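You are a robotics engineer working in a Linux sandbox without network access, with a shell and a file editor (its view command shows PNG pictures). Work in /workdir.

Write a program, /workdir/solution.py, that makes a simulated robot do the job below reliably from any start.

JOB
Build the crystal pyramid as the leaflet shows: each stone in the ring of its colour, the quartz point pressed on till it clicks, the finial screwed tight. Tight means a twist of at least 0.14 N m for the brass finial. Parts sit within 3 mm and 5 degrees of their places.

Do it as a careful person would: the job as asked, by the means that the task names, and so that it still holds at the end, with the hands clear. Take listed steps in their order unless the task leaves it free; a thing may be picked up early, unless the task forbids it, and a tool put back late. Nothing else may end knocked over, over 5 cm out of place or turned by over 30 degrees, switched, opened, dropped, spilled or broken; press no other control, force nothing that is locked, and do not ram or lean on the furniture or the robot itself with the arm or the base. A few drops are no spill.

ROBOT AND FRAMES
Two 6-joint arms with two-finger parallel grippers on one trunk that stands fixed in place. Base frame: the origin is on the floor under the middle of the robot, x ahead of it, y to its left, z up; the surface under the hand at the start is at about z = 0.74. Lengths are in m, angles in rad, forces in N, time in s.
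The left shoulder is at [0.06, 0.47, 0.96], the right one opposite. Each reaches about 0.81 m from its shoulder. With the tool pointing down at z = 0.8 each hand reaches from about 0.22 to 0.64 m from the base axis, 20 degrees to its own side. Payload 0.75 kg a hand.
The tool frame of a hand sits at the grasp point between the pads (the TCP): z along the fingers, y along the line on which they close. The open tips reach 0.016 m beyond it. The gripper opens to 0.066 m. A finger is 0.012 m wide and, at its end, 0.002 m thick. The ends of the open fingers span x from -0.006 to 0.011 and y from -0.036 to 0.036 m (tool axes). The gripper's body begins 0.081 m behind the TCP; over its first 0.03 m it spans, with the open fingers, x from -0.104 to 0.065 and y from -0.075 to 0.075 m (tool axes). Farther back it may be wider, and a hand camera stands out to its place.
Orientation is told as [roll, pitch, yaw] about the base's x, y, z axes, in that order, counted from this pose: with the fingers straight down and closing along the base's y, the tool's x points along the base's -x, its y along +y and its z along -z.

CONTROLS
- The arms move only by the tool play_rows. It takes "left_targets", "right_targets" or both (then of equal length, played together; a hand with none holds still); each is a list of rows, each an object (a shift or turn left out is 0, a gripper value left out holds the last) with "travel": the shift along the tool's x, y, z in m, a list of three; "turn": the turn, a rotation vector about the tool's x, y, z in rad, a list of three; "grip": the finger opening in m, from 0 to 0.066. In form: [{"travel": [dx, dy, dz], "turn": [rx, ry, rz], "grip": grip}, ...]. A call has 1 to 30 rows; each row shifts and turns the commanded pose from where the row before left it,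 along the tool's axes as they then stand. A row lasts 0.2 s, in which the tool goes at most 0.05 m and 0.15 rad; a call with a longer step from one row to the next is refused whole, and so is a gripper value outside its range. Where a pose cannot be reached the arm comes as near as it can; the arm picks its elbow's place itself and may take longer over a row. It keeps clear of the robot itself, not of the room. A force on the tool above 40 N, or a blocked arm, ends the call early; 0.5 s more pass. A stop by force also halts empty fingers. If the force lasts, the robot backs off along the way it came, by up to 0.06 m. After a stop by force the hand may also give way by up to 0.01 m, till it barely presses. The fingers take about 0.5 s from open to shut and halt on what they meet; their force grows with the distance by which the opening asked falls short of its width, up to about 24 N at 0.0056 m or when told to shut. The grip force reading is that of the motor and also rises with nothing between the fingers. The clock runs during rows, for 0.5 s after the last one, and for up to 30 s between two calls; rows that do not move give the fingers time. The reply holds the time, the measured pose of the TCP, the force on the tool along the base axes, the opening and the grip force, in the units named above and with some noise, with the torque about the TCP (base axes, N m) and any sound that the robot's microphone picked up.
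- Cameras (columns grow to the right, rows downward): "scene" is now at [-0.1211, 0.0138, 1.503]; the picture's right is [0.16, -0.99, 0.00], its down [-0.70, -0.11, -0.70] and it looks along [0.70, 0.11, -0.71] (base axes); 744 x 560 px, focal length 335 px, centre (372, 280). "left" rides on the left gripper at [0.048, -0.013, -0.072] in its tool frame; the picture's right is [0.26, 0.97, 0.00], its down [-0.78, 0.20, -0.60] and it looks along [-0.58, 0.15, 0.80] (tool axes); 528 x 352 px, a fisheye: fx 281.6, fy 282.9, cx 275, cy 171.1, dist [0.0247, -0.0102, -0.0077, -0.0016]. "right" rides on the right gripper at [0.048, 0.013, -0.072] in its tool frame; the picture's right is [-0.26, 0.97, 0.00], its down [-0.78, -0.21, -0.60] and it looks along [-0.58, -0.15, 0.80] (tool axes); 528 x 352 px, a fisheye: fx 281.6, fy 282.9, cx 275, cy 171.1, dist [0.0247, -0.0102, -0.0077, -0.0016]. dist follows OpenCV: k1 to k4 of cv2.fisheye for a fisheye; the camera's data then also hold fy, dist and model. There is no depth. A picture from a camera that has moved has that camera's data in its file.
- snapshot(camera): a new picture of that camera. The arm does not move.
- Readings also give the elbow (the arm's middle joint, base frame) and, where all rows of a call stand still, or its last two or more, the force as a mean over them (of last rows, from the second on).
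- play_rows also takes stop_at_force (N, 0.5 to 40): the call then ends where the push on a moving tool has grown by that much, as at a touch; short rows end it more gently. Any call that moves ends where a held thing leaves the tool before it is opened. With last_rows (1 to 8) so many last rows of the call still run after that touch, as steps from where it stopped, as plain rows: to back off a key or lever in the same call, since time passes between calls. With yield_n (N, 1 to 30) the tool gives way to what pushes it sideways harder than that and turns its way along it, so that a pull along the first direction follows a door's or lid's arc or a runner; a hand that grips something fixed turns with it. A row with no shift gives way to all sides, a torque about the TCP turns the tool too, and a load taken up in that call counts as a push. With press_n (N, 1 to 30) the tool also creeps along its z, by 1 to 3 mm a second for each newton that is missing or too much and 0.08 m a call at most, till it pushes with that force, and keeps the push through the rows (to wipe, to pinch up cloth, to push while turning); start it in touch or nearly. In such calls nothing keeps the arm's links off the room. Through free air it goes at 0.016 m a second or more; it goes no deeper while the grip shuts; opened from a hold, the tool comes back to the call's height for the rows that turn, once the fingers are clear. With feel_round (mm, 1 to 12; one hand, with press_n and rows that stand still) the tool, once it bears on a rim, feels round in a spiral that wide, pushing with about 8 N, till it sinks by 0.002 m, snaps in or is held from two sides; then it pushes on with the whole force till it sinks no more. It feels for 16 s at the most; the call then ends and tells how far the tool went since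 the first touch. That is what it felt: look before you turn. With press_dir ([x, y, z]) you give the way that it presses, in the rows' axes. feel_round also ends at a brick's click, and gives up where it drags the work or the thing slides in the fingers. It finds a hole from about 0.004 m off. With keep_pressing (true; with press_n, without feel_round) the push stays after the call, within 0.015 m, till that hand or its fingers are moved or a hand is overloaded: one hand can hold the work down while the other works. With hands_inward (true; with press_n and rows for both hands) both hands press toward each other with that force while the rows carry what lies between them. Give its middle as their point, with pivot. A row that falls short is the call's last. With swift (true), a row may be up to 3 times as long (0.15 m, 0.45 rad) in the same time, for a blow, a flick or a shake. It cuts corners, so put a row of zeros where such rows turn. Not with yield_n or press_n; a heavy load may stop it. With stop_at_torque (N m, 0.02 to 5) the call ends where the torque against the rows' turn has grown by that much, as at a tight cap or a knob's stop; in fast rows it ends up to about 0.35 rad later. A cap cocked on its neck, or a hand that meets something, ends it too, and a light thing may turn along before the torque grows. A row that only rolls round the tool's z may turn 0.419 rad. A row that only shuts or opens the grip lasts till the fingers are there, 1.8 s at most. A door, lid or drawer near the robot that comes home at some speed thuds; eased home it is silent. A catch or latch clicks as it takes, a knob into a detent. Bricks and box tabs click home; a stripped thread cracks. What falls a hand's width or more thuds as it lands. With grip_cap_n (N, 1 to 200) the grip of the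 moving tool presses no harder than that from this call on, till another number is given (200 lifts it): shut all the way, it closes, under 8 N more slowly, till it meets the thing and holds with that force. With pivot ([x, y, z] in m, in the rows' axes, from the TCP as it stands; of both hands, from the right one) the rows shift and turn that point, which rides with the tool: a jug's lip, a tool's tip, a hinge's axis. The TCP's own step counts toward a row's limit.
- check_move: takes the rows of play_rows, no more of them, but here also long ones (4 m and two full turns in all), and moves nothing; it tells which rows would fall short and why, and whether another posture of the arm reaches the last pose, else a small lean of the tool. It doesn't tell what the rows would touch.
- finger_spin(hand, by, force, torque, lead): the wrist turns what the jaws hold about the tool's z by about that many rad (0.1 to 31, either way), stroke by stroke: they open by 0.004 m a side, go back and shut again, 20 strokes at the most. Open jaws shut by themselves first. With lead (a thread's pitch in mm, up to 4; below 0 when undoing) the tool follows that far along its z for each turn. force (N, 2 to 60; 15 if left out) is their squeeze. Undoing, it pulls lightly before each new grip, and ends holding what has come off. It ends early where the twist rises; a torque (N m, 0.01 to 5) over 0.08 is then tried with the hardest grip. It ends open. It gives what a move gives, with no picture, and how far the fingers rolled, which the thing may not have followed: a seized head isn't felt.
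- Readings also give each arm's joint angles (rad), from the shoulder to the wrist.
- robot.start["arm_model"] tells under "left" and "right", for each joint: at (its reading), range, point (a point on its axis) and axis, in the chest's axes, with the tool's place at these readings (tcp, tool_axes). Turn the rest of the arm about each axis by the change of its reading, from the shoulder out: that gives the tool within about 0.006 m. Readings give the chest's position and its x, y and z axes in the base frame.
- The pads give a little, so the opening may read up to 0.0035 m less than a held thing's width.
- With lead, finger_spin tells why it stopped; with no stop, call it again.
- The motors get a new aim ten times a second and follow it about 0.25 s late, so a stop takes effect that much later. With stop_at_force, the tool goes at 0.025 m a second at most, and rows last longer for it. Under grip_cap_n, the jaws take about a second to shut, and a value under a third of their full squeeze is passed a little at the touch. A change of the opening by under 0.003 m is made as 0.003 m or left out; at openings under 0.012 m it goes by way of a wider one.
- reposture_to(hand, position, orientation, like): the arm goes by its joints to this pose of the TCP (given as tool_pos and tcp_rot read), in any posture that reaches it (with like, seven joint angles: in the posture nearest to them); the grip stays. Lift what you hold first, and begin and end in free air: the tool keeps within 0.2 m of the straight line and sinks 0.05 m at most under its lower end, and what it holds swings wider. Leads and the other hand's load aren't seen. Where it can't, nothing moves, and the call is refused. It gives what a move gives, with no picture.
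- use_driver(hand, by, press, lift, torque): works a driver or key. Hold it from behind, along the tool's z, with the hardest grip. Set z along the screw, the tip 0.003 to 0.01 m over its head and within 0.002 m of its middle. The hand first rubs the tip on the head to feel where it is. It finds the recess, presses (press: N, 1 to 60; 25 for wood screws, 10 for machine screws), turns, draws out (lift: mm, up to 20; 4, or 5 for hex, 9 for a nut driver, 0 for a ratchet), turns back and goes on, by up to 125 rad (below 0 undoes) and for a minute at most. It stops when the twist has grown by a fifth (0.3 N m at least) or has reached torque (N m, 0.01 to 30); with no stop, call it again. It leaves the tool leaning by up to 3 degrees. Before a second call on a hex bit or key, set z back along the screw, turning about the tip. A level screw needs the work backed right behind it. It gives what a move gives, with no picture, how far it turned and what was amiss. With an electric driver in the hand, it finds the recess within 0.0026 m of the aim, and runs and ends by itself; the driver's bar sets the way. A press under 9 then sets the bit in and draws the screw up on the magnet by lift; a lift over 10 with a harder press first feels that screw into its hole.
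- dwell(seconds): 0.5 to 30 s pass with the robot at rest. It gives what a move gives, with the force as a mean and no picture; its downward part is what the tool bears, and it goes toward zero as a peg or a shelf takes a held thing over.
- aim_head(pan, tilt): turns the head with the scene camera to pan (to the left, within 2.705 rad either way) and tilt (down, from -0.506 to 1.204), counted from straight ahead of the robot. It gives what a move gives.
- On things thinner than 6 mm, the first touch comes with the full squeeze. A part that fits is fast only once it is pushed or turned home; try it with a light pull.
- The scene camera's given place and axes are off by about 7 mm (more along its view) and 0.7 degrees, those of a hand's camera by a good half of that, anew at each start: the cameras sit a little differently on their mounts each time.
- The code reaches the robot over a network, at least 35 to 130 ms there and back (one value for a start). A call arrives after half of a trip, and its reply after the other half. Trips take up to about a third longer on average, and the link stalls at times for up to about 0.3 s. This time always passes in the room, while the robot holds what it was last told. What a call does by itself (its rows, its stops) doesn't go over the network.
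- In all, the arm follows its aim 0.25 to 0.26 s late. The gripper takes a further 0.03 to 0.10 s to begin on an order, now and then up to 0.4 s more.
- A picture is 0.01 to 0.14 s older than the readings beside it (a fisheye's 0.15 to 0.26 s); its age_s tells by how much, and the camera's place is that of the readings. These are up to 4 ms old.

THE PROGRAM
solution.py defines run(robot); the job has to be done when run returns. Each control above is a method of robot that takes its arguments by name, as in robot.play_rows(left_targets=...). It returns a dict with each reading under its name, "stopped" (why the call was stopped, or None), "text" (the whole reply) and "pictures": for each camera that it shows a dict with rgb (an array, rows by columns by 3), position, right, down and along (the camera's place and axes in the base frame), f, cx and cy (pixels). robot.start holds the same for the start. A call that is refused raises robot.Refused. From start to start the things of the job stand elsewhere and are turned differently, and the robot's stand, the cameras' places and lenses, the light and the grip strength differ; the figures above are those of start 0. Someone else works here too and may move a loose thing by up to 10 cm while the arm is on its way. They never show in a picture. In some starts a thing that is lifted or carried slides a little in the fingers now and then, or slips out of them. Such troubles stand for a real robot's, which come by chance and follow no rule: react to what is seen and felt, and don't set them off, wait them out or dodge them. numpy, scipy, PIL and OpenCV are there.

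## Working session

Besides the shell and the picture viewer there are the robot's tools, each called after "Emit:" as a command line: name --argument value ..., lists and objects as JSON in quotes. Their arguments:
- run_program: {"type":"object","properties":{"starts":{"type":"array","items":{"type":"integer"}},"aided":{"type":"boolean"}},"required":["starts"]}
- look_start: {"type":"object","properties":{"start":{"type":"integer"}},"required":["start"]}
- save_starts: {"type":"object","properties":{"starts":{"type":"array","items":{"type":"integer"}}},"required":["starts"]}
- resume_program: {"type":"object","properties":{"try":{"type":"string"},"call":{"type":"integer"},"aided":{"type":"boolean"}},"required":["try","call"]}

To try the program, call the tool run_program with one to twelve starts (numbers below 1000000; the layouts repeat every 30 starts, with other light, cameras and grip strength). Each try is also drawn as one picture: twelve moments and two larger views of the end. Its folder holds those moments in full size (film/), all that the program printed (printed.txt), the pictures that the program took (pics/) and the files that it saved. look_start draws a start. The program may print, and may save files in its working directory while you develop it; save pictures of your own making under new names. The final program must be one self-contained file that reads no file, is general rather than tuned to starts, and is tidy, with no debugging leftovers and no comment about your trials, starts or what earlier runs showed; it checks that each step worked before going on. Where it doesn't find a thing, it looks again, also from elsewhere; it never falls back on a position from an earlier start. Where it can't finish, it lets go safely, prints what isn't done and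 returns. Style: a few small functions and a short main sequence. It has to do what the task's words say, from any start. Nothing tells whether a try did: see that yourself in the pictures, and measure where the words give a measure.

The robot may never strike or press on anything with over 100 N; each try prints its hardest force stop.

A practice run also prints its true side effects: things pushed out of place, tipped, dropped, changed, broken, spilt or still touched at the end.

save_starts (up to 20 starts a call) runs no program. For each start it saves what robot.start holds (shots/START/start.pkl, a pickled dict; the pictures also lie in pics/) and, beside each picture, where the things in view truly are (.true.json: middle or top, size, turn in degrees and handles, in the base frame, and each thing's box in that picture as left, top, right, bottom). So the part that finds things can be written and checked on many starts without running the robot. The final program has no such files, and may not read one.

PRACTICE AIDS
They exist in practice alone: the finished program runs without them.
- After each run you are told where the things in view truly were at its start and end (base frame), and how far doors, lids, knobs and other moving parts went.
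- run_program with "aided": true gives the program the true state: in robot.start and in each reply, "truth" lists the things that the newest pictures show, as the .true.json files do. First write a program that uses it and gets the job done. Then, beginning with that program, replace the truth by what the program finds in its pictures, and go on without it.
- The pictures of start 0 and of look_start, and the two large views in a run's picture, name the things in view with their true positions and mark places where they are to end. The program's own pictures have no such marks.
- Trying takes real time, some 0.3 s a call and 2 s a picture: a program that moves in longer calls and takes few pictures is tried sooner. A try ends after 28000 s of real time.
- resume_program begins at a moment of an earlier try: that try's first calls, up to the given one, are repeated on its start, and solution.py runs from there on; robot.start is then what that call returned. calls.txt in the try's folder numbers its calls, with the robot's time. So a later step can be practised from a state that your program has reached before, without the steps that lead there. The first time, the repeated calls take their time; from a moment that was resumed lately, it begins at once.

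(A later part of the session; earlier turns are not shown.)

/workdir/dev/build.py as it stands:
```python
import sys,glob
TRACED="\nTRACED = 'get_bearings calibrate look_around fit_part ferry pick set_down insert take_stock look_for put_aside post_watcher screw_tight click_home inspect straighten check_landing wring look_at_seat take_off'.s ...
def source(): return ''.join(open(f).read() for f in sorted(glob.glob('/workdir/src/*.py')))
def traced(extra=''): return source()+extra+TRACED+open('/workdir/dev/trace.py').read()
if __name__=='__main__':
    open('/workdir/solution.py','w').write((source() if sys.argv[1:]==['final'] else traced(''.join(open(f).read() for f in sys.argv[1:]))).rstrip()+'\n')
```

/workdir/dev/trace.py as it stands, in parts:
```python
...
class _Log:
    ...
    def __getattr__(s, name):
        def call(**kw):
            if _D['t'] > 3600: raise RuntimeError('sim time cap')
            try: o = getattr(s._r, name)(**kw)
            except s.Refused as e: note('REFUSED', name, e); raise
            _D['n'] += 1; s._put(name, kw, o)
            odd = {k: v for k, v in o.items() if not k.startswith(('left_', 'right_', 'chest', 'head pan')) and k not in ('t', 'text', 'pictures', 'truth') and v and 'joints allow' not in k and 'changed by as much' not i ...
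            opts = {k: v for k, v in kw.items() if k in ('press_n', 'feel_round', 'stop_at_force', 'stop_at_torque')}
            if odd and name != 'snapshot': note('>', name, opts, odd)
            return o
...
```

Emit:
run_program --starts '[198,199,200,201,202,203,204,205,206,207,208,209]'

```text
start 198: the program ran to its end; ended at 2245 s after 1070 calls; force stops 0; side effects: none; picture: runs/023_start198/film.png
truly, at the start (base frame, m): walnut plinth middle [0.436, -0.049, 0.753], turned -97.0 degrees; tall copper post middle [0.532, 0.315, 0.803], turned -90.0 degrees; tall copper post middle [0.532, 0.275, 0.803], turned -90.0 degrees; tall copper post middle [0.532, 0.235, 0.803], turned -90.0 degrees; tall copper post middle [0.532, 0.195, 0.803], turned -90.0 degrees; short copper post middle [0.488, 0.295, 0.778], turned -90.0 degrees; short copper post middle [0.488, 0.255, 0.778], turned -90.0 degrees; short copper post middle [0.488, 0.215, 0.778], turned -90.0 degrees; short copper post middle [0.488, 0.175, 0.778], turned -90.0 degrees; brass spindle middle [0.532, 0.155, 0.776], turned -90.0 degrees; black spiral disc middle [0.335, 0.183, 0.745], turned 6.0 degrees; copper coil middle [0.277, -0.084, 0.752], turned 101.0 degrees; purple stone middle [0.353, 0.239, 0.755], turned -179.0 degrees; green stone middle [0.368, 0.393, 0.755], turned 5.0 degrees; blue stone middle [0.605, 0.295, 0.755], turned -165.0 degrees; pink stone middle [0.303, 0.317, 0.755], turned 150.0 degrees
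truly, at the end (base frame, m): walnut plinth middle [0.339, 0.104, 0.753], turned -93.0 degrees; tall copper post middle [0.377, 0.062, 0.806], turned 66.0 degrees; tall copper post middle [0.297, 0.066, 0.806], turned -135.0 degrees; tall copper post middle [0.301, 0.146, 0.806], turned 126.0 degrees; tall copper post middle [0.381, 0.142, 0.806], turned 34.0 degrees; short copper post middle [0.407, 0.029, 0.781], turned -18.0 degrees; short copper post middle [0.263, 0.036, 0.781], turned 42.0 degrees; short copper post middle [0.271, 0.18, 0.781], turned -48.0 degrees; short copper post middle [0.414, 0.173, 0.781], turned -124.0 degrees; black spiral disc middle [0.339, 0.104, 0.771], turned -177.0 degrees; copper coil middle [0.339, 0.104, 0.788], turned 33.0 degrees; purple stone middle [0.279, 0.107, 0.772], turned -79.0 degrees; green stone middle [0.336, 0.044, 0.772], turned -136.0 degrees; blue stone middle [0.398, 0.102, 0.772], turned 11.0 degrees; pink stone middle [0.343, 0.164, 0.772], turned 161.0 degrees; copper tie frame middle [0.339, 0.105, 0.806], turned -3.0 degrees
Trouble: the purple stone has slipped out of the fingers.
Trouble: the plinth does not show clearly.
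Trouble: the pyramid frame has slipped out of the fingers.
Trouble: the plinth is not where it was.
The pyramid is built.

start 199: the program ran to its end; ended at 1772 s after 850 calls; force stops 0; side effects: none; picture: runs/023_start199/film.png
truly, at the start (base frame, m): walnut plinth middle [0.486, 0.03, 0.753], turned -102.0 degrees; tall copper post middle [0.532, 0.365, 0.803], turned -90.0 degrees; tall copper post middle [0.532, 0.325, 0.803], turned -90.0 degrees; tall copper post middle [0.532, 0.285, 0.803], turned -90.0 degrees; tall copper post middle [0.532, 0.245, 0.803], turned -90.0 degrees; short copper post middle [0.488, 0.345, 0.778], turned -90.0 degrees; short copper post middle [0.488, 0.305, 0.778], turned -90.0 degrees; short copper post middle [0.488, 0.265, 0.778], turned -90.0 degrees; short copper post middle [0.488, 0.225, 0.778], turned -90.0 degrees; brass spindle middle [0.532, 0.205, 0.776], turned -90.0 degrees; black spiral disc middle [0.395, -0.148, 0.745], turned -18.0 degrees; copper coil middle [0.357, -0.275, 0.752], turned 40.0 degrees; purple stone middle [0.429, 0.282, 0.755], turned -94.0 degrees; green stone middle [0.279, 0.232, 0.755], turned -25.0 degrees; blue stone middle [0.338, 0.101, 0.755], turned -87.0 degrees; pink stone middle [0.235, 0.295, 0.755], turned 153.0 degrees
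truly, at the end (base frame, m): walnut plinth middle [0.339, 0.103, 0.753], turned -89.0 degrees; tall copper post middle [0.38, 0.064, 0.806], turned 77.0 degrees; tall copper post middle [0.3, 0.061, 0.806], turned -124.0 degrees; tall copper post middle [0.298, 0.141, 0.806], turned 127.0 degrees; tall copper post middle [0.378, 0.144, 0.806], turned 32.0 degrees; short copper post middle [0.413, 0.032, 0.781], turned 170.0 degrees; short copper post middle [0.269, 0.029, 0.781], turned 47.0 degrees; short copper post middle [0.266, 0.173, 0.781], turned -44.0 degrees; black spiral disc middle [0.339, 0.102, 0.771], turned 51.0 degrees; copper coil middle [0.339, 0.102, 0.788], turned 161.0 degrees; purple stone middle [0.279, 0.101, 0.772], turned 177.0 degrees; green stone middle [0.34, 0.043, 0.772], turned -113.0 degrees; blue stone middle [0.399, 0.103, 0.772], turned 155.0 degrees; pink stone middle [0.338, 0.162, 0.772], turned -144.0 degrees; copper tie frame middle [0.339, 0.102, 0.806], turned 1.0 degrees; pointed copper roof middle [0.339, 0.102, 0.888], turned -89.0 degrees
Trouble: the tie frame has slipped out of the fingers.
The pyramid is built.

start 200: the program ran to its end; ended at 1787 s after 910 calls; force stops 0; side effects: none; picture: runs/023_start200/film.png
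truly, at the start (base frame, m): walnut plinth middle [0.531, 0.012, 0.753], turned 82.0 degrees; tall copper post middle [0.582, 0.365, 0.803], turned -90.0 degrees; tall copper post middle [0.582, 0.325, 0.803], turned -90.0 degrees; tall copper post middle [0.582, 0.285, 0.803], turned -90.0 degrees; tall copper post middle [0.582, 0.245, 0.803], turned -90.0 degrees; short copper post middle [0.538, 0.345, 0.778], turned -90.0 degrees; short copper post middle [0.538, 0.305, 0.778], turned -90.0 degrees; short copper post middle [0.538, 0.265, 0.778], turned -90.0 degrees; short copper post middle [0.538, 0.225, 0.778], turned -90.0 degrees; brass spindle middle [0.582, 0.205, 0.776], turned -90.0 degrees; black spiral disc middle [0.438, 0.181, 0.745], turned -12.0 degrees; copper coil middle [0.387, -0.056, 0.752], turned -75.0 degrees; purple stone middle [0.353, 0.111, 0.755], turned -34.0 degrees; green stone middle [0.582, 0.428, 0.755], turned -166.0 degrees; blue stone middle [0.338, 0.412, 0.755], turned -176.0 degrees; pink stone middle [0.33, 0.221, 0.755], turned -50.0 degrees
truly, at the end (base frame, m): walnut plinth middle [0.386, 0.199, 0.753], turned 90.0 degrees; tall copper post middle [0.345, 0.239, 0.806], turned -175.0 degrees; tall copper post middle [0.425, 0.24, 0.806], turned 77.0 degrees; tall copper post middle [0.426, 0.16, 0.806], turned -78.0 degrees; tall copper post middle [0.346, 0.159, 0.806], turned -145.0 degrees; short copper post middle [0.313, 0.271, 0.781], turned 105.0 degrees; short copper post middle [0.458, 0.127, 0.781], turned 104.0 degrees; short copper post middle [0.314, 0.127, 0.781], turned 45.0 degrees; black spiral disc middle [0.386, 0.199, 0.771], turned 123.0 degrees; copper coil middle [0.386, 0.199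, 0.788], turned -150.0 degrees; purple stone middle [0.445, 0.2, 0.772], turned -153.0 degrees; green stone middle [0.385, 0.259, 0.772], turned 164.0 degrees; blue stone middle [0.326, 0.199, 0.772], turned -71.0 degrees; pink stone middle [0.385, 0.14, 0.772], turned 130.0 degrees; copper tie frame middle [0.386, 0.199, 0.806], turned -90.0 degrees; pointed copper roof middle [0.385, 0.199, 0.888], turned -180.0 degrees
Trouble: the finial has moved.
The pyramid is built.

start 201: the program ran to its end; ended at 1551 s after 771 calls; force stops 0; side effects: none; picture: runs/023_start201/film.png
truly, at the start (base frame, m): walnut plinth middle [0.391, -0.065, 0.753], turned 12.0 degrees; tall copper post middle [0.532, 0.365, 0.803], turned -90.0 degrees; tall copper post middle [0.532, 0.325, 0.803], turned -90.0 degrees; tall copper post middle [0.532, 0.285, 0.803], turned -90.0 degrees; tall copper post middle [0.532, 0.245, 0.803], turned -90.0 degrees; short copper post middle [0.488, 0.345, 0.778], turned -90.0 degrees; short copper post middle [0.488, 0.305, 0.778], turned -90.0 degrees; short copper post middle [0.488, 0.265, 0.778], turned -90.0 degrees; short copper post middle [0.488, 0.225, 0.778], turned -90.0 degrees; brass spindle middle [0.532, 0.205, 0.776], turned -90.0 degrees; black spiral disc middle [0.346, 0.176, 0.745], turned 99.0 degrees; copper coil middle [0.555, -0.019, 0.752], turned -106.0 degrees; purple stone middle [0.583, 0.296, 0.755], turned 82.0 degrees; green stone middle [0.336, 0.24, 0.755], turned 159.0 degrees; blue stone middle [0.579, 0.111, 0.755], turned 167.0 degrees; pink stone middle [0.608, 0.248, 0.755], turned -98.0 degrees
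truly, at the end (base frame, m): walnut plinth middle [0.333, 0.11, 0.753], turned 0.0 degrees; tall copper post middle [0.373, 0.15, 0.806], turned 100.0 degrees; tall copper post middle [0.374, 0.07, 0.806], turned -14.0 degrees; tall copper post middle [0.294, 0.07, 0.806], turned -124.0 degrees; tall copper post middle [0.293, 0.15, 0.806], turned 124.0 degrees; short copper post middle [0.406, 0.182, 0.781], turned 31.0 degrees; short copper post middle [0.405, 0.038, 0.781], turned 148.0 degrees; short copper post middle [0.261, 0.038, 0.781], turned 44.0 degrees; short copper post middle [0.262, 0.182, 0.781], turned -45.0 degrees; black spiral disc middle [0.334, 0.109, 0.771], turned 98.0 degrees; copper coil middle [0.333, 0.109, 0.788], turned -43.0 degrees; purple stone middle [0.334, 0.049, 0.772], turned 82.0 degrees; green stone middle [0.394, 0.109, 0.772], turned 162.0 degrees; blue stone middle [0.334, 0.17, 0.772], turned 122.0 degrees; pink stone middle [0.273, 0.11, 0.772], turned 54.0 degrees; copper tie frame middle [0.334, 0.11, 0.806], turned 180.0 degrees
The pyramid is built.

start 202: the program ran to its end; ended at 865 s after 305 calls; force stops 0; side effects: none; picture: runs/023_start202/film.png
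truly, at the start (base frame, m): walnut plinth middle [0.386, 0.011, 0.753], turned -92.0 degrees; tall copper post middle [0.482, 0.365, 0.803], turned -90.0 degrees; tall copper post middle [0.482, 0.325, 0.803], turned -90.0 degrees; tall copper post middle [0.482, 0.285, 0.803], turned -90.0 degrees; tall copper post middle [0.482, 0.245, 0.803], turned -90.0 degrees; short copper post middle [0.438, 0.345, 0.778], turned -90.0 degrees; short copper post middle [0.438, 0.305, 0.778], turned -90.0 degrees; short copper post middle [0.438, 0.265, 0.778], turned -90.0 degrees; short copper post middle [0.438, 0.225, 0.778], turned -90.0 degrees; brass spindle middle [0.482, 0.205, 0.776], turned -90.0 degrees; black spiral disc middle [0.218, 0.148, 0.745], turned 43.0 degrees; copper coil middle [0.363, 0.213, 0.752], turned 36.0 degrees; purple stone middle [0.26, 0.277, 0.755], turned 126.0 degrees; green stone middle [0.541, 0.201, 0.755], turned 169.0 degrees; blue stone middle [0.54, 0.131, 0.755], turned -10.0 degrees; pink stone middle [0.547, 0.062, 0.755], turned -23.0 degrees
truly, at the end (base frame, m): walnut plinth middle [0.386, 0.011, 0.753], turned -92.0 degrees; tall copper post middle [0.482, 0.365, 0.803], turned -90.0 degrees; tall copper post middle [0.482, 0.325, 0.803], turned -90.0 degrees; tall copper post middle [0.482, 0.285, 0.803], turned -90.0 degrees; tall copper post middle [0.482, 0.245, 0.803], turned -90.0 degrees; short copper post middle [0.438, 0.345, 0.778], turned -90.0 degrees; short copper post middle [0.438, 0.305, 0.778], turned -90.0 degrees; short copper post middle [0.438, 0.265, 0.778], turned -90.0 degrees; short copper post middle [0.438, 0.225, 0.778], turned -90.0 degrees; brass spindle middle [0.482, 0.205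, 0.776], turned -90.0 degrees; black spiral disc middle [0.308, 0.171, 0.745], turned 44.0 degrees; copper coil middle [0.363, 0.213, 0.752], turned 36.0 degrees; purple stone middle [0.26, 0.277, 0.755], turned 126.0 degrees; green stone middle [0.541, 0.201, 0.755], turned 169.0 degrees; blue stone middle [0.54, 0.131, 0.755], turned -10.0 degrees; pink stone middle [0.547, 0.062, 0.755], turned -23.0 degrees
Trouble: the disc is not where it was.
Trouble: the disc cannot be reached.
Trouble: the disc cannot be reached.
Trouble: the disc cannot be reached.
Trouble: the disc cannot be reached.
Trouble: the disc cannot be reached.
Trouble: the disc cannot be reached.
Trouble: the disc cannot be reached.
Trouble: the disc cannot be reached.
Trouble: the disc cannot be reached.
Not done: spindle, disc, coil, quartz point, tall post, tall post, tall post, tall post, blue stone, pink stone, purple stone, green stone, short post, short post, short post, short post, tie frame, pyramid frame, finial.

start 203: the program ran to its end; ended at 1636 s after 808 calls; force stops 0; side effects: none; picture: runs/023_start203/film.png
truly, at the start (base frame, m): walnut plinth middle [0.473, 0.026, 0.753], turned -83.0 degrees; tall copper post middle [0.532, 0.365, 0.803], turned -90.0 degrees; tall copper post middle [0.532, 0.325, 0.803], turned -90.0 degrees; tall copper post middle [0.532, 0.285, 0.803], turned -90.0 degrees; tall copper post middle [0.532, 0.245, 0.803], turned -90.0 degrees; short copper post middle [0.488, 0.345, 0.778], turned -90.0 degrees; short copper post middle [0.488, 0.305, 0.778], turned -90.0 degrees; short copper post middle [0.488, 0.265, 0.778], turned -90.0 degrees; short copper post middle [0.488, 0.225, 0.778], turned -90.0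 degrees; brass spindle middle [0.532, 0.205, 0.776], turned -90.0 degrees; black spiral disc middle [0.265, 0.098, 0.745], turned -141.0 degrees; copper coil middle [0.339, 0.062, 0.752], turned 94.0 degrees; purple stone middle [0.382, 0.315, 0.755], turned 57.0 degrees; green stone middle [0.432, 0.174, 0.755], turned 160.0 degrees; blue stone middle [0.607, 0.126, 0.755], turned -78.0 degrees; pink stone middle [0.368, 0.246, 0.755], turned -20.0 degrees
truly, at the end (base frame, m): walnut plinth middle [0.349, 0.17, 0.753], turned -83.0 degrees; tall copper post middle [0.394, 0.135, 0.806], turned 26.0 degrees; tall copper post middle [0.315, 0.125, 0.806], turned -134.0 degrees; tall copper post middle [0.305, 0.204, 0.806], turned 154.0 degrees; tall copper post middle [0.384, 0.214, 0.806], turned 54.0 degrees; short copper post middle [0.429, 0.107, 0.781], turned -127.0 degrees; short copper post middle [0.286, 0.089, 0.781], turned 53.0 degrees; short copper post middle [0.269, 0.232, 0.781], turned -52.0 degrees; short copper post middle [0.412, 0.25, 0.781], turned -130.0 degrees; black spiral disc middle [0.349, 0.17, 0.771], turned -2.0 degrees; copper coil middle [0.35, 0.17, 0.788], turned 11.0 degrees; purple stone middle [0.29, 0.162, 0.772], turned -178.0 degrees; green stone middle [0.356, 0.11, 0.772], turned -149.0 degrees; blue stone middle [0.409, 0.177, 0.772], turned 139.0 degrees; pink stone middle [0.342, 0.229, 0.772], turned 152.0 degrees; copper tie frame middle [0.349, 0.17, 0.806], turned -173.0 degrees
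The pyramid is built.

start 204: the program ran to its end; ended at 1592 s after 787 calls; force stops 0; side effects: none; picture: runs/023_start204/film.png
truly, at the start (base frame, m): walnut plinth middle [0.52, 0.101, 0.753], turned 100.0 degrees; tall copper post middle [0.532, 0.465, 0.803], turned -90.0 degrees; tall copper post middle [0.532, 0.425, 0.803], turned -90.0 degrees; tall copper post middle [0.532, 0.385, 0.803], turned -90.0 degrees; tall copper post middle [0.532, 0.345, 0.803], turned -90.0 degrees; short copper post middle [0.488, 0.445, 0.778], turned -90.0 degrees; short copper post middle [0.488, 0.405, 0.778], turned -90.0 degrees; short copper post middle [0.488, 0.365, 0.778], turned -90.0 degrees; short copper post middle [0.488, 0.325, 0.778], turned -90.0 degrees; brass spindle middle [0.532, 0.305, 0.776], turned -90.0 degrees; black spiral disc middle [0.367, -0.173, 0.745], turned 149.0 degrees; copper coil middle [0.346, 0.274, 0.752], turned 174.0 degrees; purple stone middle [0.325, 0.187, 0.755], turned -104.0 degrees; green stone middle [0.277, 0.254, 0.755], turned 17.0 degrees; blue stone middle [0.313, 0.432, 0.755], turned -150.0 degrees; pink stone middle [0.361, 0.533, 0.755], turned -8.0 degrees
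truly, at the end (base frame, m): walnut plinth middle [0.352, 0.125, 0.753], turned 90.0 degrees; tall copper post middle [0.311, 0.165, 0.806], turned -170.0 degrees; tall copper post middle [0.391, 0.165, 0.806], turned 38.0 degrees; tall copper post middle [0.392, 0.085, 0.806], turned -22.0 degrees; tall copper post middle [0.312, 0.085, 0.806], turned -146.0 degrees; short copper post middle [0.279, 0.197, 0.781], turned -77.0 degrees; short copper post middle [0.423, 0.197, 0.781], turned -135.0 degrees; short copper post middle [0.424, 0.053, 0.781], turned 104.0 degrees; short copper post middle [0.28, 0.053, 0.781], turned 44.0 degrees; black spiral disc middle [0.352, 0.125, 0.771], turned -121.0 degrees; copper coil middle [0.352, 0.125, 0.788], turned 10.0 degrees; purple stone middle [0.412, 0.125, 0.772], turned -88.0 degrees; green stone middle [0.351, 0.185, 0.772], turned 47.0 degrees; blue stone middle [0.292, 0.126, 0.772], turned 120.0 degrees; pink stone middle [0.352, 0.065, 0.772], turned 39.0 degrees; copper tie frame middle [0.352, 0.125, 0.806], turned -90.0 degrees
The pyramid is built.

start 205: the program ran to its end; ended at 1641 s after 828 calls; force stops 0; side effects: none; picture: runs/023_start205/film.png
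truly, at the start (base frame, m): walnut plinth middle [0.41, 0.039, 0.753], turned -4.0 degrees; tall copper post middle [0.532, 0.365, 0.803], turned -90.0 degrees; tall copper post middle [0.532, 0.325, 0.803], turned -90.0 degrees; tall copper post middle [0.532, 0.285, 0.803], turned -90.0 degrees; tall copper post middle [0.532, 0.245, 0.803], turned -90.0 degrees; short copper post middle [0.488, 0.345, 0.778], turned -90.0 degrees; short copper post middle [0.488, 0.305, 0.778], turned -90.0 degrees; short copper post middle [0.488, 0.265, 0.778], turned -90.0 degrees; short copper post middle [0.488, 0.225, 0.778], turned -90.0 degrees; brass spindle middle [0.532, 0.205, 0.776], turned -90.0 degrees; black spiral disc middle [0.332, 0.243, 0.745], turned -91.0 degrees; copper coil middle [0.409, -0.103, 0.752], turned -159.0 degrees; purple stone middle [0.437, 0.173, 0.755], turned -122.0 degrees; green stone middle [0.399, 0.295, 0.755], turned 125.0 degrees; blue stone middle [0.359, 0.363, 0.755], turned 171.0 degrees; pink stone middle [0.22, -0.082, 0.755], turned 150.0 degrees
truly, at the end (base frame, m): walnut plinth middle [0.346, 0.108, 0.753], turned 3.0 degrees; tall copper post middle [0.384, 0.15, 0.806], turned 102.0 degrees; tall copper post middle [0.388, 0.07, 0.806], turned -16.0 degrees; tall copper post middle [0.308, 0.065, 0.806], turned -123.0 degrees; tall copper post middle [0.304, 0.145, 0.806], turned 128.0 degrees; short copper post middle [0.414, 0.183, 0.781], turned 34.0 degrees; short copper post middle [0.421, 0.039, 0.781], turned 149.0 degrees; short copper post middle [0.277, 0.032, 0.781], turned 48.0 degrees; short copper post middle [0.27, 0.176, 0.781], turned -42.0 degrees; black spiral disc middle [0.346, 0.107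, 0.771], turned 46.0 degrees; copper coil middle [0.346, 0.107, 0.788], turned 159.0 degrees; purple stone middle [0.348, 0.048, 0.772], turned 17.0 degrees; green stone middle [0.406, 0.111, 0.772], turned -37.0 degrees; blue stone middle [0.342, 0.168, 0.772], turned -171.0 degrees; pink stone middle [0.286, 0.104, 0.772], turned -118.0 degrees; copper tie frame middle [0.346, 0.107, 0.806], turned 93.0 degrees
The pyramid is built.

start 206: the program ran to its end; ended at 2081 s after 1010 calls; force stops 0; side effects: none; picture: runs/023_start206/film.png
truly, at the start (base frame, m): walnut plinth middle [0.498, 0.09, 0.753], turned -80.0 degrees; tall copper post middle [0.582, 0.415, 0.803], turned -90.0 degrees; tall copper post middle [0.582, 0.375, 0.803], turned -90.0 degrees; tall copper post middle [0.582, 0.335, 0.803], turned -90.0 degrees; tall copper post middle [0.582, 0.295, 0.803], turned -90.0 degrees; short copper post middle [0.538, 0.395, 0.778], turned -90.0 degrees; short copper post middle [0.538, 0.355, 0.778], turned -90.0 degrees; short copper post middle [0.538, 0.315, 0.778], turned -90.0 degrees; short copper post middle [0.538, 0.275, 0.778], turned -90.0 degrees; brass spindle middle [0.582, 0.255, 0.776], turned -90.0 degrees; black spiral disc middle [0.441, 0.321, 0.745], turned -173.0 degrees; copper coil middle [0.412, -0.33, 0.752], turned -114.0 degrees; purple stone middle [0.374, 0.253, 0.755], turned -87.0 degrees; green stone middle [0.608, -0.05, 0.755], turned -77.0 degrees; blue stone middle [0.645, 0.231, 0.755], turned -116.0 degrees; pink stone middle [0.352, 0.069, 0.755], turned -178.0 degrees
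truly, at the end (base frame, m): walnut plinth middle [0.393, 0.132, 0.753], turned -85.0 degrees; tall copper post middle [0.436, 0.095, 0.806], turned -141.0 degrees; tall copper post middle [0.357, 0.088, 0.806], turned -100.0 degrees; tall copper post middle [0.349, 0.168, 0.806], turned 130.0 degrees; tall copper post middle [0.429, 0.175, 0.806], turned 83.0 degrees; short copper post middle [0.471, 0.066, 0.781], turned -9.0 degrees; short copper post middle [0.327, 0.054, 0.781], turned 50.0 degrees; short copper post middle [0.315, 0.197, 0.781], turned -39.0 degrees; short copper post middle [0.458, 0.209, 0.781], turned 179.0 degrees; black spiral disc middle [0.393, 0.132, 0.771], turned -152.0 degrees; copper coil middle [0.393, 0.132, 0.788], turned -148.0 degrees; purple stone middle [0.333, 0.126, 0.772], turned 21.0 degrees; green stone middle [0.398, 0.071, 0.772], turned 111.0 degrees; blue stone middle [0.453, 0.136, 0.772], turned 83.0 degrees; pink stone middle [0.388, 0.191, 0.772], turned -12.0 degrees; copper tie frame middle [0.393, 0.132, 0.806], turned -175.0 degrees
Trouble: the pink stone has slipped out of the fingers.
Trouble: the plinth is not where it was.
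Trouble: the finial has slipped out of the fingers.
The pyramid is built.

start 207: the program ran to its end; ended at 1691 s after 881 calls; force stops 0; side effects: none; picture: runs/023_start207/film.png
truly, at the start (base frame, m): walnut plinth middle [0.454, 0.005, 0.753], turned -3.0 degrees; tall copper post middle [0.582, 0.315, 0.803], turned -90.0 degrees; tall copper post middle [0.582, 0.275, 0.803], turned -90.0 degrees; tall copper post middle [0.582, 0.235, 0.803], turned -90.0 degrees; tall copper post middle [0.582, 0.195, 0.803], turned -90.0 degrees; short copper post middle [0.538, 0.295, 0.778], turned -90.0 degrees; short copper post middle [0.538, 0.255, 0.778], turned -90.0 degrees; short copper post middle [0.538, 0.215, 0.778], turned -90.0 degrees; short copper post middle [0.538, 0.175, 0.778], turned -90.0 degrees; brass spindle middle [0.582, 0.155, 0.776], turned -90.0 degrees; black spiral disc middle [0.382, -0.181, 0.745], turned 111.0 degrees; copper coil middle [0.469, 0.242, 0.752], turned -19.0 degrees; purple stone middle [0.413, 0.193, 0.755], turned 102.0 degrees; green stone middle [0.585, 0.016, 0.755], turned 144.0 degrees; blue stone middle [0.564, 0.434, 0.755], turned -56.0 degrees; pink stone middle [0.627, 0.1, 0.755], turned 61.0 degrees
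truly, at the end (base frame, m): walnut plinth middle [0.386, 0.173, 0.753], turned -5.0 degrees; tall copper post middle [0.429, 0.209, 0.806], turned 95.0 degrees; tall copper post middle [0.423, 0.129, 0.806], turned -85.0 degrees; tall copper post middle [0.343, 0.136, 0.806], turned -130.0 degrees; tall copper post middle [0.35, 0.216, 0.806], turned 121.0 degrees; short copper post middle [0.452, 0.094, 0.781], turned 172.0 degrees; short copper post middle [0.308, 0.107, 0.781], turned 41.0 degrees; short copper post middle [0.321, 0.25, 0.781], turned -37.0 degrees; black spiral disc middle [0.386, 0.173, 0.771], turned 17.0 degrees; copper coil middle [0.386, 0.173, 0.788], turned -143.0 degrees; purple stone middle [0.381, 0.113, 0.772], turned 38.0 degrees; green stone middle [0.446, 0.167, 0.772], turned 127.0 degrees; blue stone middle [0.391, 0.232, 0.772], turned -87.0 degrees; pink stone middle [0.326, 0.178, 0.772], turned 85.0 degrees; copper tie frame middle [0.386, 0.172, 0.806], turned 85.0 degrees; pointed copper roof middle [0.386, 0.173, 0.888], turned 175.0 degrees
The pyramid is built.

start 208: the program ran to its end; ended at 1862 s after 968 calls; force stops 0; side effects: none; picture: runs/023_start208/film.png
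truly, at the start (base frame, m): walnut plinth middle [0.513, -0.081, 0.753], turned 84.0 degrees; tall copper post middle [0.632, 0.315, 0.803], turned -90.0 degrees; tall copper post middle [0.632, 0.275, 0.803], turned -90.0 degrees; tall copper post middle [0.632, 0.235, 0.803], turned -90.0 degrees; tall copper post middle [0.632, 0.195, 0.803], turned -90.0 degrees; short copper post middle [0.588, 0.295, 0.778], turned -90.0 degrees; short copper post middle [0.588, 0.255, 0.778], turned -90.0 degrees; short copper post middle [0.588, 0.215, 0.778], turned -90.0 degrees; short copper post middle [0.588, 0.175, 0.778], turned -90.0 degrees; brass spindle middle [0.632, 0.155, 0.776], turned -90.0 degrees; black spiral disc middle [0.37, 0.071, 0.745], turned -111.0 degrees; copper coil middle [0.441, 0.175, 0.752], turned -4.0 degrees; purple stone middle [0.501, 0.187, 0.755], turned 176.0 degrees; green stone middle [0.366, -0.142, 0.755], turned 6.0 degrees; blue stone middle [0.497, 0.264, 0.755], turned -111.0 degrees; pink stone middle [0.718, 0.151, 0.755], turned 54.0 degrees
truly, at the end (base frame, m): walnut plinth middle [0.424, 0.25, 0.753], turned 84.0 degrees; tall copper post middle [0.389, 0.294, 0.806], turned -162.0 degrees; tall copper post middle [0.468, 0.285, 0.806], turned 91.0 degrees; tall copper post middle [0.46, 0.206, 0.806], turned 138.0 degrees; tall copper post middle [0.38, 0.215, 0.806], turned 78.0 degrees; short copper post middle [0.361, 0.33, 0.781], turned -126.0 degrees; short copper post middle [0.504, 0.313, 0.781], turned 128.0 degrees; short copper post middle [0.488, 0.17, 0.781], turned 8.0 degrees; short copper post middle [0.344, 0.186, 0.781], turned -37.0 degrees; black spiral disc middle [0.424, 0.25, 0.771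], turned 92.0 degrees; copper coil middle [0.424, 0.25, 0.788], turned 111.0 degrees; purple stone middle [0.484, 0.243, 0.772], turned -114.0 degrees; green stone middle [0.431, 0.309, 0.772], turned -30.0 degrees; blue stone middle [0.364, 0.257, 0.772], turned -74.0 degrees; pink stone middle [0.417, 0.19, 0.772], turned -176.0 degrees; copper tie frame middle [0.424, 0.25, 0.806], turned -6.0 degrees
The pyramid is built.

start 209: the program ran to its end; ended at 1894 s after 972 calls; force stops 0; side effects: none; picture: runs/023_start209/film.png
truly, at the start (base frame, m): walnut plinth middle [0.573, 0.108, 0.753], turned -134.0 degrees; tall copper post middle [0.632, 0.465, 0.803], turned -90.0 degrees; tall copper post middle [0.632, 0.425, 0.803], turned -90.0 degrees; tall copper post middle [0.632, 0.385, 0.803], turned -90.0 degrees; tall copper post middle [0.632, 0.345, 0.803], turned -90.0 degrees; short copper post middle [0.588, 0.445, 0.778], turned -90.0 degrees; short copper post middle [0.588, 0.405, 0.778], turned -90.0 degrees; short copper post middle [0.588, 0.365, 0.778], turned -90.0 degrees; short copper post middle [0.588, 0.325, 0.778], turned -90.0 degrees; brass spindle middle [0.632, 0.305, 0.776], turned -90.0 degrees; black spiral disc middle [0.392, 0.319, 0.745], turned 57.0 degrees; copper coil middle [0.583, -0.146, 0.752], turned -51.0 degrees; purple stone middle [0.348, 0.232, 0.755], turned -54.0 degrees; green stone middle [0.492, 0.367, 0.755], turned 132.0 degrees; blue stone middle [0.471, 0.287, 0.755], turned 113.0 degrees; pink stone middle [0.532, 0.539, 0.755], turned 117.0 degrees
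truly, at the end (base frame, m): walnut plinth middle [0.442, 0.16, 0.753], turned -93.0 degrees; tall copper post middle [0.481, 0.118, 0.806], turned 166.0 degrees; tall copper post middle [0.401, 0.121, 0.807], turned -92.0 degrees; tall copper post middle [0.404, 0.201, 0.806], turned 165.0 degrees; tall copper post middle [0.484, 0.198, 0.807], turned 86.0 degrees; short copper post middle [0.511, 0.084, 0.781], turned -105.0 degrees; short copper post middle [0.367, 0.091, 0.781], turned 42.0 degrees; short copper post middle [0.374, 0.235, 0.781], turned -48.0 degrees; black spiral disc middle [0.442, 0.16, 0.771], turned -5.0 degrees; copper coil middle [0.442, 0.16, 0.788], turned 53.0 degrees; purple stone middle [0.383, 0.162, 0.772], turned -43.0 degrees; green stone middle [0.44, 0.099, 0.772], turned -137.0 degrees; blue stone middle [0.502, 0.157, 0.772], turned 110.0 degrees; pink stone middle [0.445, 0.22, 0.772], turned 84.0 degrees; copper tie frame middle [0.442, 0.159, 0.806], turned 177.0 degrees; pointed copper roof middle [0.442, 0.16, 0.888], turned 87.0 degrees
Trouble: the plinth is not in the fingers.
Trouble: the finial has slipped out of the fingers.
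The pyramid is built.
```

```bash
cd /workdir; cat dev/ends.py; python3 dev/ends.py 023 2; ls runs/023_start202 runs/023_start202/film; head -70 runs/023_start202/calls.txt | cut -c1-110 | tail -30
```

```text
import sys,cv2,glob,numpy as np
ims=[]
for d in sorted(glob.glob('/workdir/runs/%s_start*'%sys.argv[1])):
    fs=sorted([f for f in glob.glob(d+'/pics/*.png') if 'scene' not in f],key=lambda f:int(f.split('/')[-1].split('_')[0]))
    im=cv2.imread(fs[-int(sys.argv[2]) if len(sys.argv)>2 else -1])[:300,70:470].copy(); im=(255*(im/255.)**0.8).astype('u1'); cv2.putText(im,d.split('start')[1],(5,20),0,0.7,(0,255,255),2); ims.append(im)
ims+=[0*ims[0]]*(-len(ims)%4)
cv2.imwrite('/tmp/v.png',np.vstack([np.hstack(ims[k:k+4]) for k in range(0,len(ims),4)]))
runs/023_start202:
calls.txt
film
film.png
pics
printed.txt
solution.py

runs/023_start202/film:
00_0s.png
01_28s.png
02_68s.png
03_102s.png
04_176s.png
05_222s.png
06_316s.png
07_389s.png
08_537s.png
09_650s.png
10_804s.png
11_865s.png
41 91.8 s snapshot
42 96.4 s play_rows
43 101.7 s play_rows
44 101.8 s snapshot
45 107.7 s play_rows
46 107.8 s snapshot
47 110.4 s play_rows
48 110.6 s snapshot
49 114.2 s play_rows
50 114.3 s snapshot
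51 118.9 s play_rows
52 119.0 s snapshot
53 155.7 s play_rows
54 158.0 s play_rows
55 159.0 s play_rows
56 160.7 s play_rows
57 160.8 s snapshot
58 162.9 s play_rows
59 167.5 s play_rows
60 167.6 s snapshot
61 173.3 s play_rows
62 173.4 s snapshot
63 176.3 s play_rows
64 176.4 s snapshot
65 179.9 s play_rows
66 180.0 s snapshot
67 184.8 s play_rows
68 190.3 s play_rows
69 190.6 s snapshot
70 196.5 s play_rows
```

View /tmp/v.png

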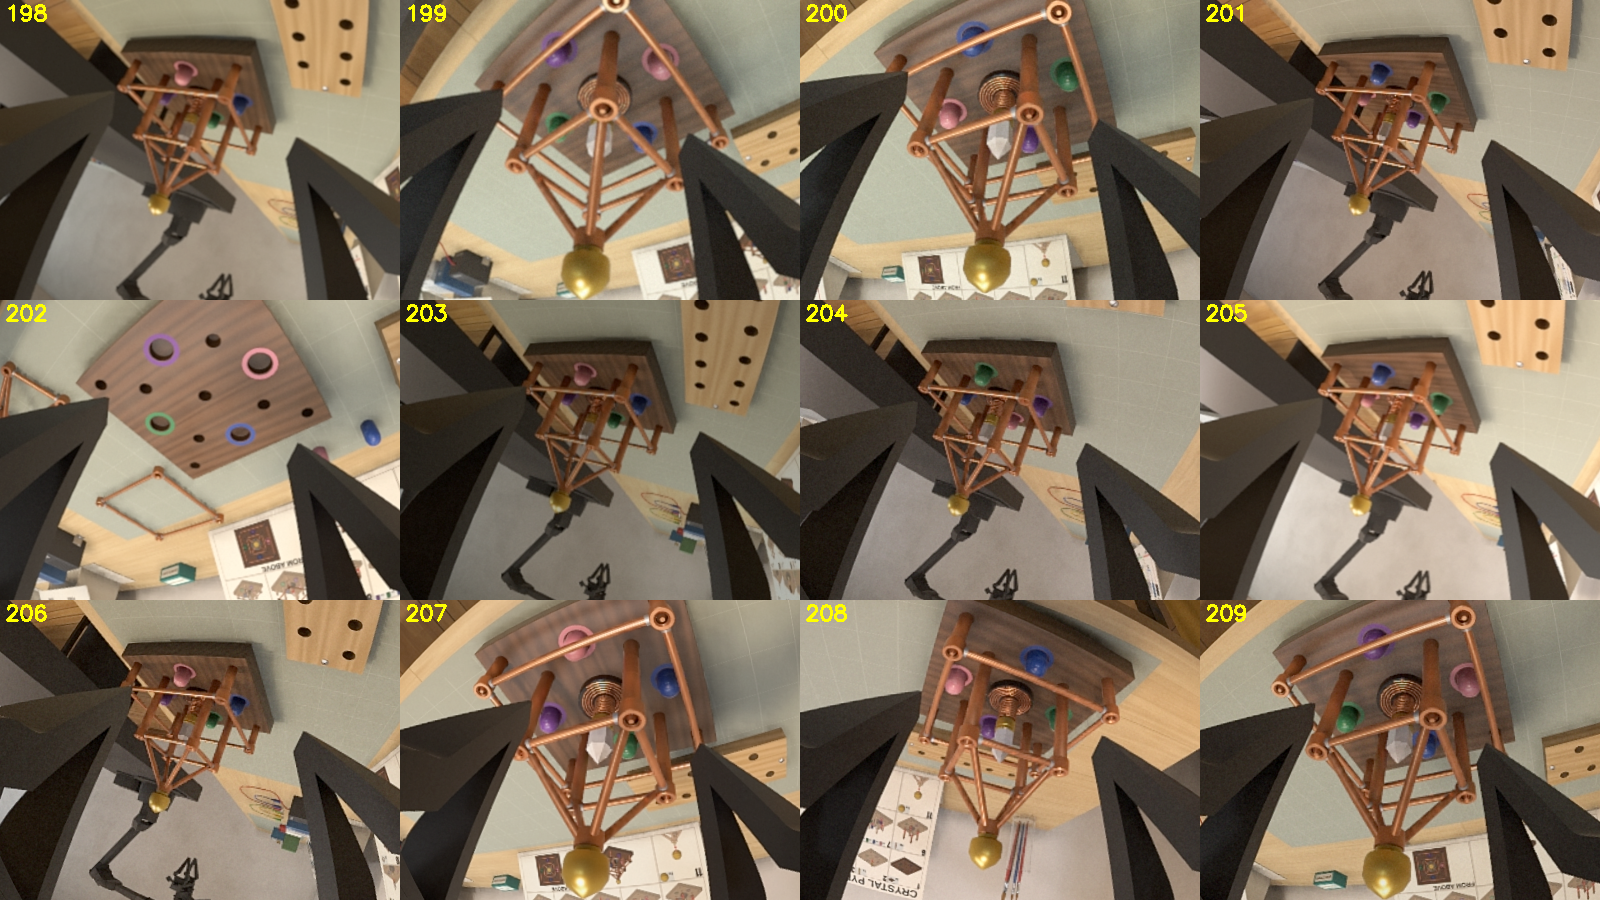

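View /workdir/runs/023_start202/film.png

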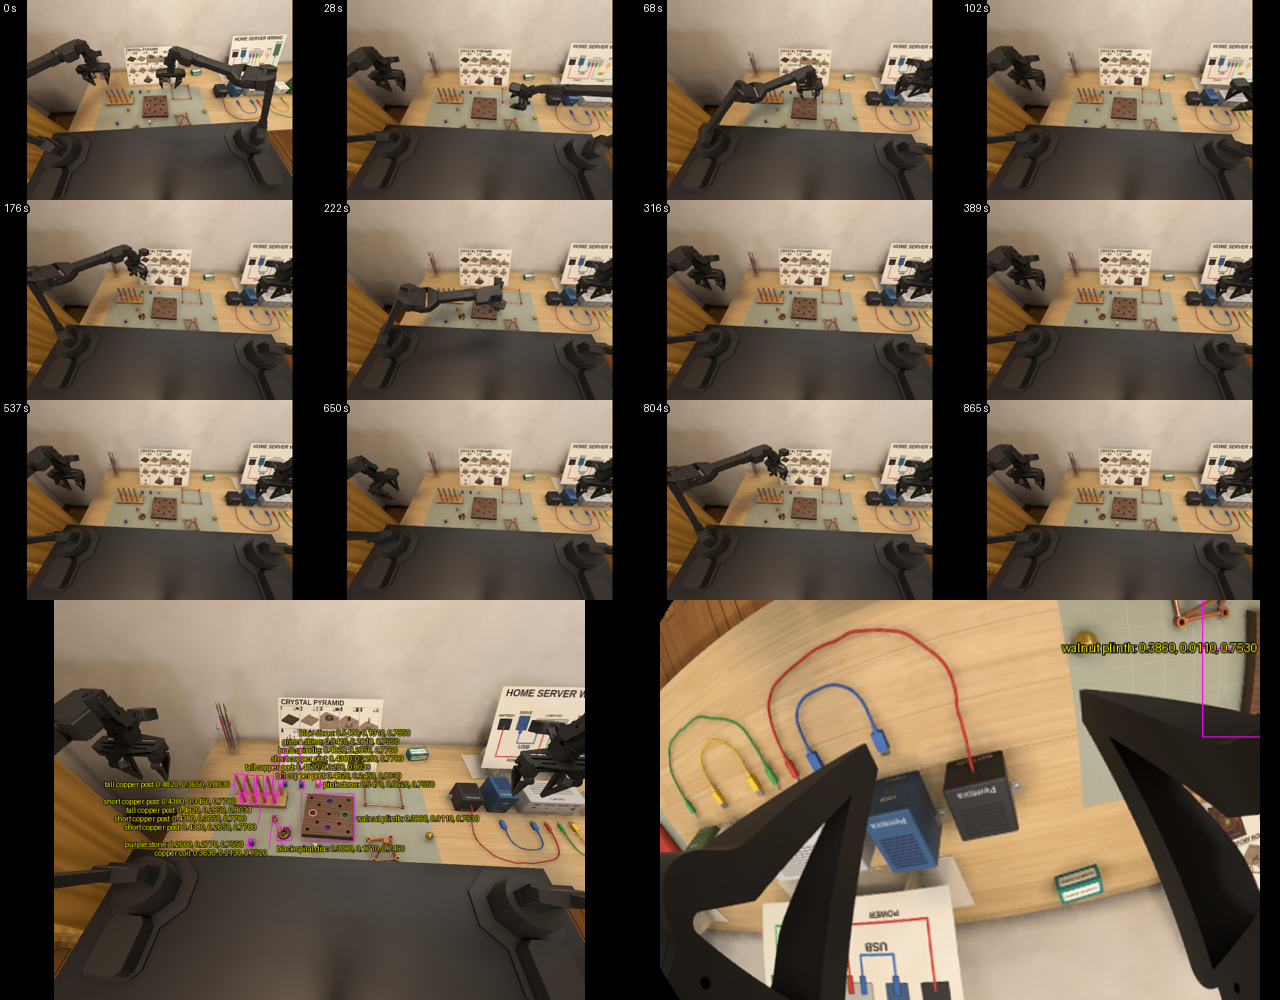

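```bash
cd /workdir && python3 dev/build.py && sed -i "s/if _D\['t'\] > 3600/if _D['t'] > 300/" solution.py && grep -c "> 300" solution.py
```

```text
1
```

Emit:
run_program --starts '[202]'

```text
start 202: the program ran to its end; ended at 311 s after 135 calls; force stops 0; side effects: none; picture: runs/024_start202/film.png
truly, at the start (base frame, m): walnut plinth middle [0.386, 0.011, 0.753], turned -92.0 degrees; tall copper post middle [0.482, 0.365, 0.803], turned -90.0 degrees; tall copper post middle [0.482, 0.325, 0.803], turned -90.0 degrees; tall copper post middle [0.482, 0.285, 0.803], turned -90.0 degrees; tall copper post middle [0.482, 0.245, 0.803], turned -90.0 degrees; short copper post middle [0.438, 0.345, 0.778], turned -90.0 degrees; short copper post middle [0.438, 0.305, 0.778], turned -90.0 degrees; short copper post middle [0.438, 0.265, 0.778], turned -90.0 degrees; short copper post middle [0.438, 0.225, 0.778], turned -90.0 degrees; brass spindle middle [0.482, 0.205, 0.776], turned -90.0 degrees; black spiral disc middle [0.218, 0.148, 0.745], turned 43.0 degrees; copper coil middle [0.363, 0.213, 0.752], turned 36.0 degrees; purple stone middle [0.26, 0.277, 0.755], turned 126.0 degrees; green stone middle [0.541, 0.201, 0.755], turned 169.0 degrees; blue stone middle [0.54, 0.131, 0.755], turned -10.0 degrees; pink stone middle [0.547, 0.062, 0.755], turned -23.0 degrees
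truly, at the end (base frame, m): walnut plinth middle [0.386, 0.011, 0.753], turned -92.0 degrees; tall copper post middle [0.482, 0.365, 0.803], turned -90.0 degrees; tall copper post middle [0.482, 0.325, 0.803], turned -90.0 degrees; tall copper post middle [0.482, 0.285, 0.803], turned -90.0 degrees; tall copper post middle [0.482, 0.245, 0.803], turned -90.0 degrees; short copper post middle [0.438, 0.345, 0.778], turned -90.0 degrees; short copper post middle [0.438, 0.305, 0.778], turned -90.0 degrees; short copper post middle [0.438, 0.265, 0.778], turned -90.0 degrees; short copper post middle [0.438, 0.225, 0.778], turned -90.0 degrees; brass spindle middle [0.482, 0.205, 0.776], turned -90.0 degrees; black spiral disc middle [0.341, 0.308, 0.745], turned 72.0 degrees; copper coil middle [0.363, 0.213, 0.752], turned 36.0 degrees; purple stone middle [0.26, 0.277, 0.755], turned 126.0 degrees; green stone middle [0.541, 0.201, 0.755], turned 169.0 degrees; blue stone middle [0.54, 0.131, 0.755], turned -10.0 degrees; pink stone middle [0.547, 0.062, 0.755], turned -23.0 degrees
Trouble: the fingers do not get down to the plinth.
Trouble: sim time cap.
Trouble: sim time cap.
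Trouble: sim time cap.
Trouble: sim time cap.
Trouble: sim time cap.
Trouble: sim time cap.
Trouble: sim time cap.
Trouble: sim time cap.
Trouble: sim time cap.
Not done: spindle, disc, coil, quartz point, tall post, tall post, tall post, tall post, blue stone, pink stone, purple stone, green stone, short post, short post, short post, short post, tie frame, pyramid frame, finial.
```

```bash
cd /workdir && python3 dev/build.py final; grep -v "fit #" runs/024_start202/notes.txt | cut -c1-170 | sed -n 1,60p; ls runs/023_start202/pics/*.png | sed 's/.*\///' | tr '\n' ' ' | cut -c1-1100; cat runs/023_start202/pics/030_left.json 2>/dev/null | head -c 500
```

```text
   0     0  get_bearings 
   4     4   search plinth  0.64@[384  -5 740]
   4     4   calibrate 
  33    68    solved 11 rms [0.3 0.5 0.4 3.3 4.8 2.6] lens [2.4 2.4]
  33    68    solved 14 rms [0.4 0.9 0.5 3.5 5.  2.5] lens [2.4 2.8]
  33    68    solved 14 rms [0.4 0.9 0.5 3.5 5.  2.5] lens [2.4 2.8]
  33    68   look_around 
  52   117   search rack  0.72@[482 209 740] 0.42@[482 249 740] 0.36@[438 389 740] 0.34@[482 169 740]
  52   117   search tie frame  0.57@[ 524 -202  740]
  52   117   search pyramid frame  0.66@[ 264 -174  740]
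  52   117   search coil  0.70@[362 216 740] 0.36@[230 151 739]
  52   117   search blue stone  0.67@[540 136 741]
  52   117   search pink stone  0.64@[547  66 741]
  52   117   search purple stone  0.56@[259 278 740]
  52   117   search green stone  0.72@[541 205 741] 0.33@[ 739 -351  741]
  52   117   search finial  0.71@[ 321 -345  740] 0.26@[239 585 741] 0.18@[267 574 741]
  52   117   search disc  0.68@[218 150 740] 0.32@[ 470 -491  742]
  52   117   search quartz point  0.65@[252  57 740] 0.04@[704 591 740]
  52   117  fit_part spindle 
  52   117   sliding plinth  plan(0.4 left 0)
  52   117   ferry disc 
  52   117    resting disc  plan(2.5 left 10)
  52   117    pick left disc [ 0  0 19] [218 150 740]
  60   164     touch  [ 0.2 -1.5  1.1] z 12.35 [-0.8  2.   2. ]
  61   165     touch  [-0.1  0.1  0.1] z 6.3 [ 0.5 -1.6  2. ]
  62   166     grip 47.7
  63   169    set_down left [339 311 740] 
  70   179     touch MET [ 1.5 -0.3  3.2] z -0.81 [-1.6  0.2  2.9]
  74   183   ferry quartz point 
  74   183    resting quartz point  plan(2.3 left 10)
  74   183    pick left quartz point [ 0  0 30] [252  57 740]
  83   200     touch  [-0.6  0.4 -0.3] z 22.6 [-1.   0.2  0.7]
  84   201     touch  [ 0.3 -0.7  0.8] z 18.76 [ 0.2 -0.7  1.9]
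  85   202     grip 17.6
  86   204    set_down left [268 216 740] 
  93   215     touch MET [-0.7  0.3  4.7] z 0.7 [ 0.  -0.5  4.1]
  97   219   pick left plinth [-2 82 36] [387  14 740]
 106   231    touch  [ 2.1 -1.9  2.4] z 31.42 [-0.6  1.4  1.9]
 107   232    touch MET [ 2.2 -2.1  5.3] z 29.3 [-0.6 -0.3  4. ]
 107   232    TROUBLE the fingers do not get down to the plinth
 107   232  put_aside left 
 107   232  put_aside right 
 107   232  take_stock 
 107   232   look_around 
 134   293  fit_part spindle 
 134   293   sliding plinth  plan(0.4 left 0)
 134   293   pick left plinth [ 2 82 36] [387  14 740]
 135   310  put_aside left 
 135   310  put_aside right 
 135   310  take_stock 
 135   310   look_around 
 135   310  put_aside left 
 135   310  put_aside right 
 135   310  take_stock 
 135   310   look_around 
 135   310  put_aside left 
 135   310  put_aside right 
 135   310  take_stock 
 135   310   look_around 
 135   310  put_aside left 
000_left.png 000_right.png 000_scene.png 004_scene.png 007_right.png 009_right.png 012_right.png 014_right.png 017_right.png 019_right.png 022_right.png 027_left.png 029_left.png 032_left.png 034_left.png 037_left.png 039_left.png 042_left.png 045_left.png 047_left.png 050_left.png 052_left.png 057_right.png 060_right.png 062_right.png 065_right.png 067_scene.png 073_left.png 077_left.png 079_left.png 081_left.png 084_left.png 088_right.png 090_right.png 092_right.png 095_right.png 097_scene.png 099_left.png 101_left.png 104_left.png 108_left.png 110_left.png 112_left.png 117_left.png 119_left.png 123_left.png 125_left.png 127_left.png 129_left.png 133_right.png 135_right.png 137_right.png 140_right.png 142_scene.png 144_left.png 146_left.png 148_left.png 152_left.png 154_left.png 156_left.png 158_left.png 162_right.png 164_right.png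 166_right.png 168_right.png 171_scene.png 173_left.png 175_left.png 177_left.png 181_left.png 183_left.png 185_left.png 187_left.png 191_right.png 193_right.png 195_right.png 197_right.png 199_scene.png 201_left.png 203_left.png 205_left.png 209_left.png
```

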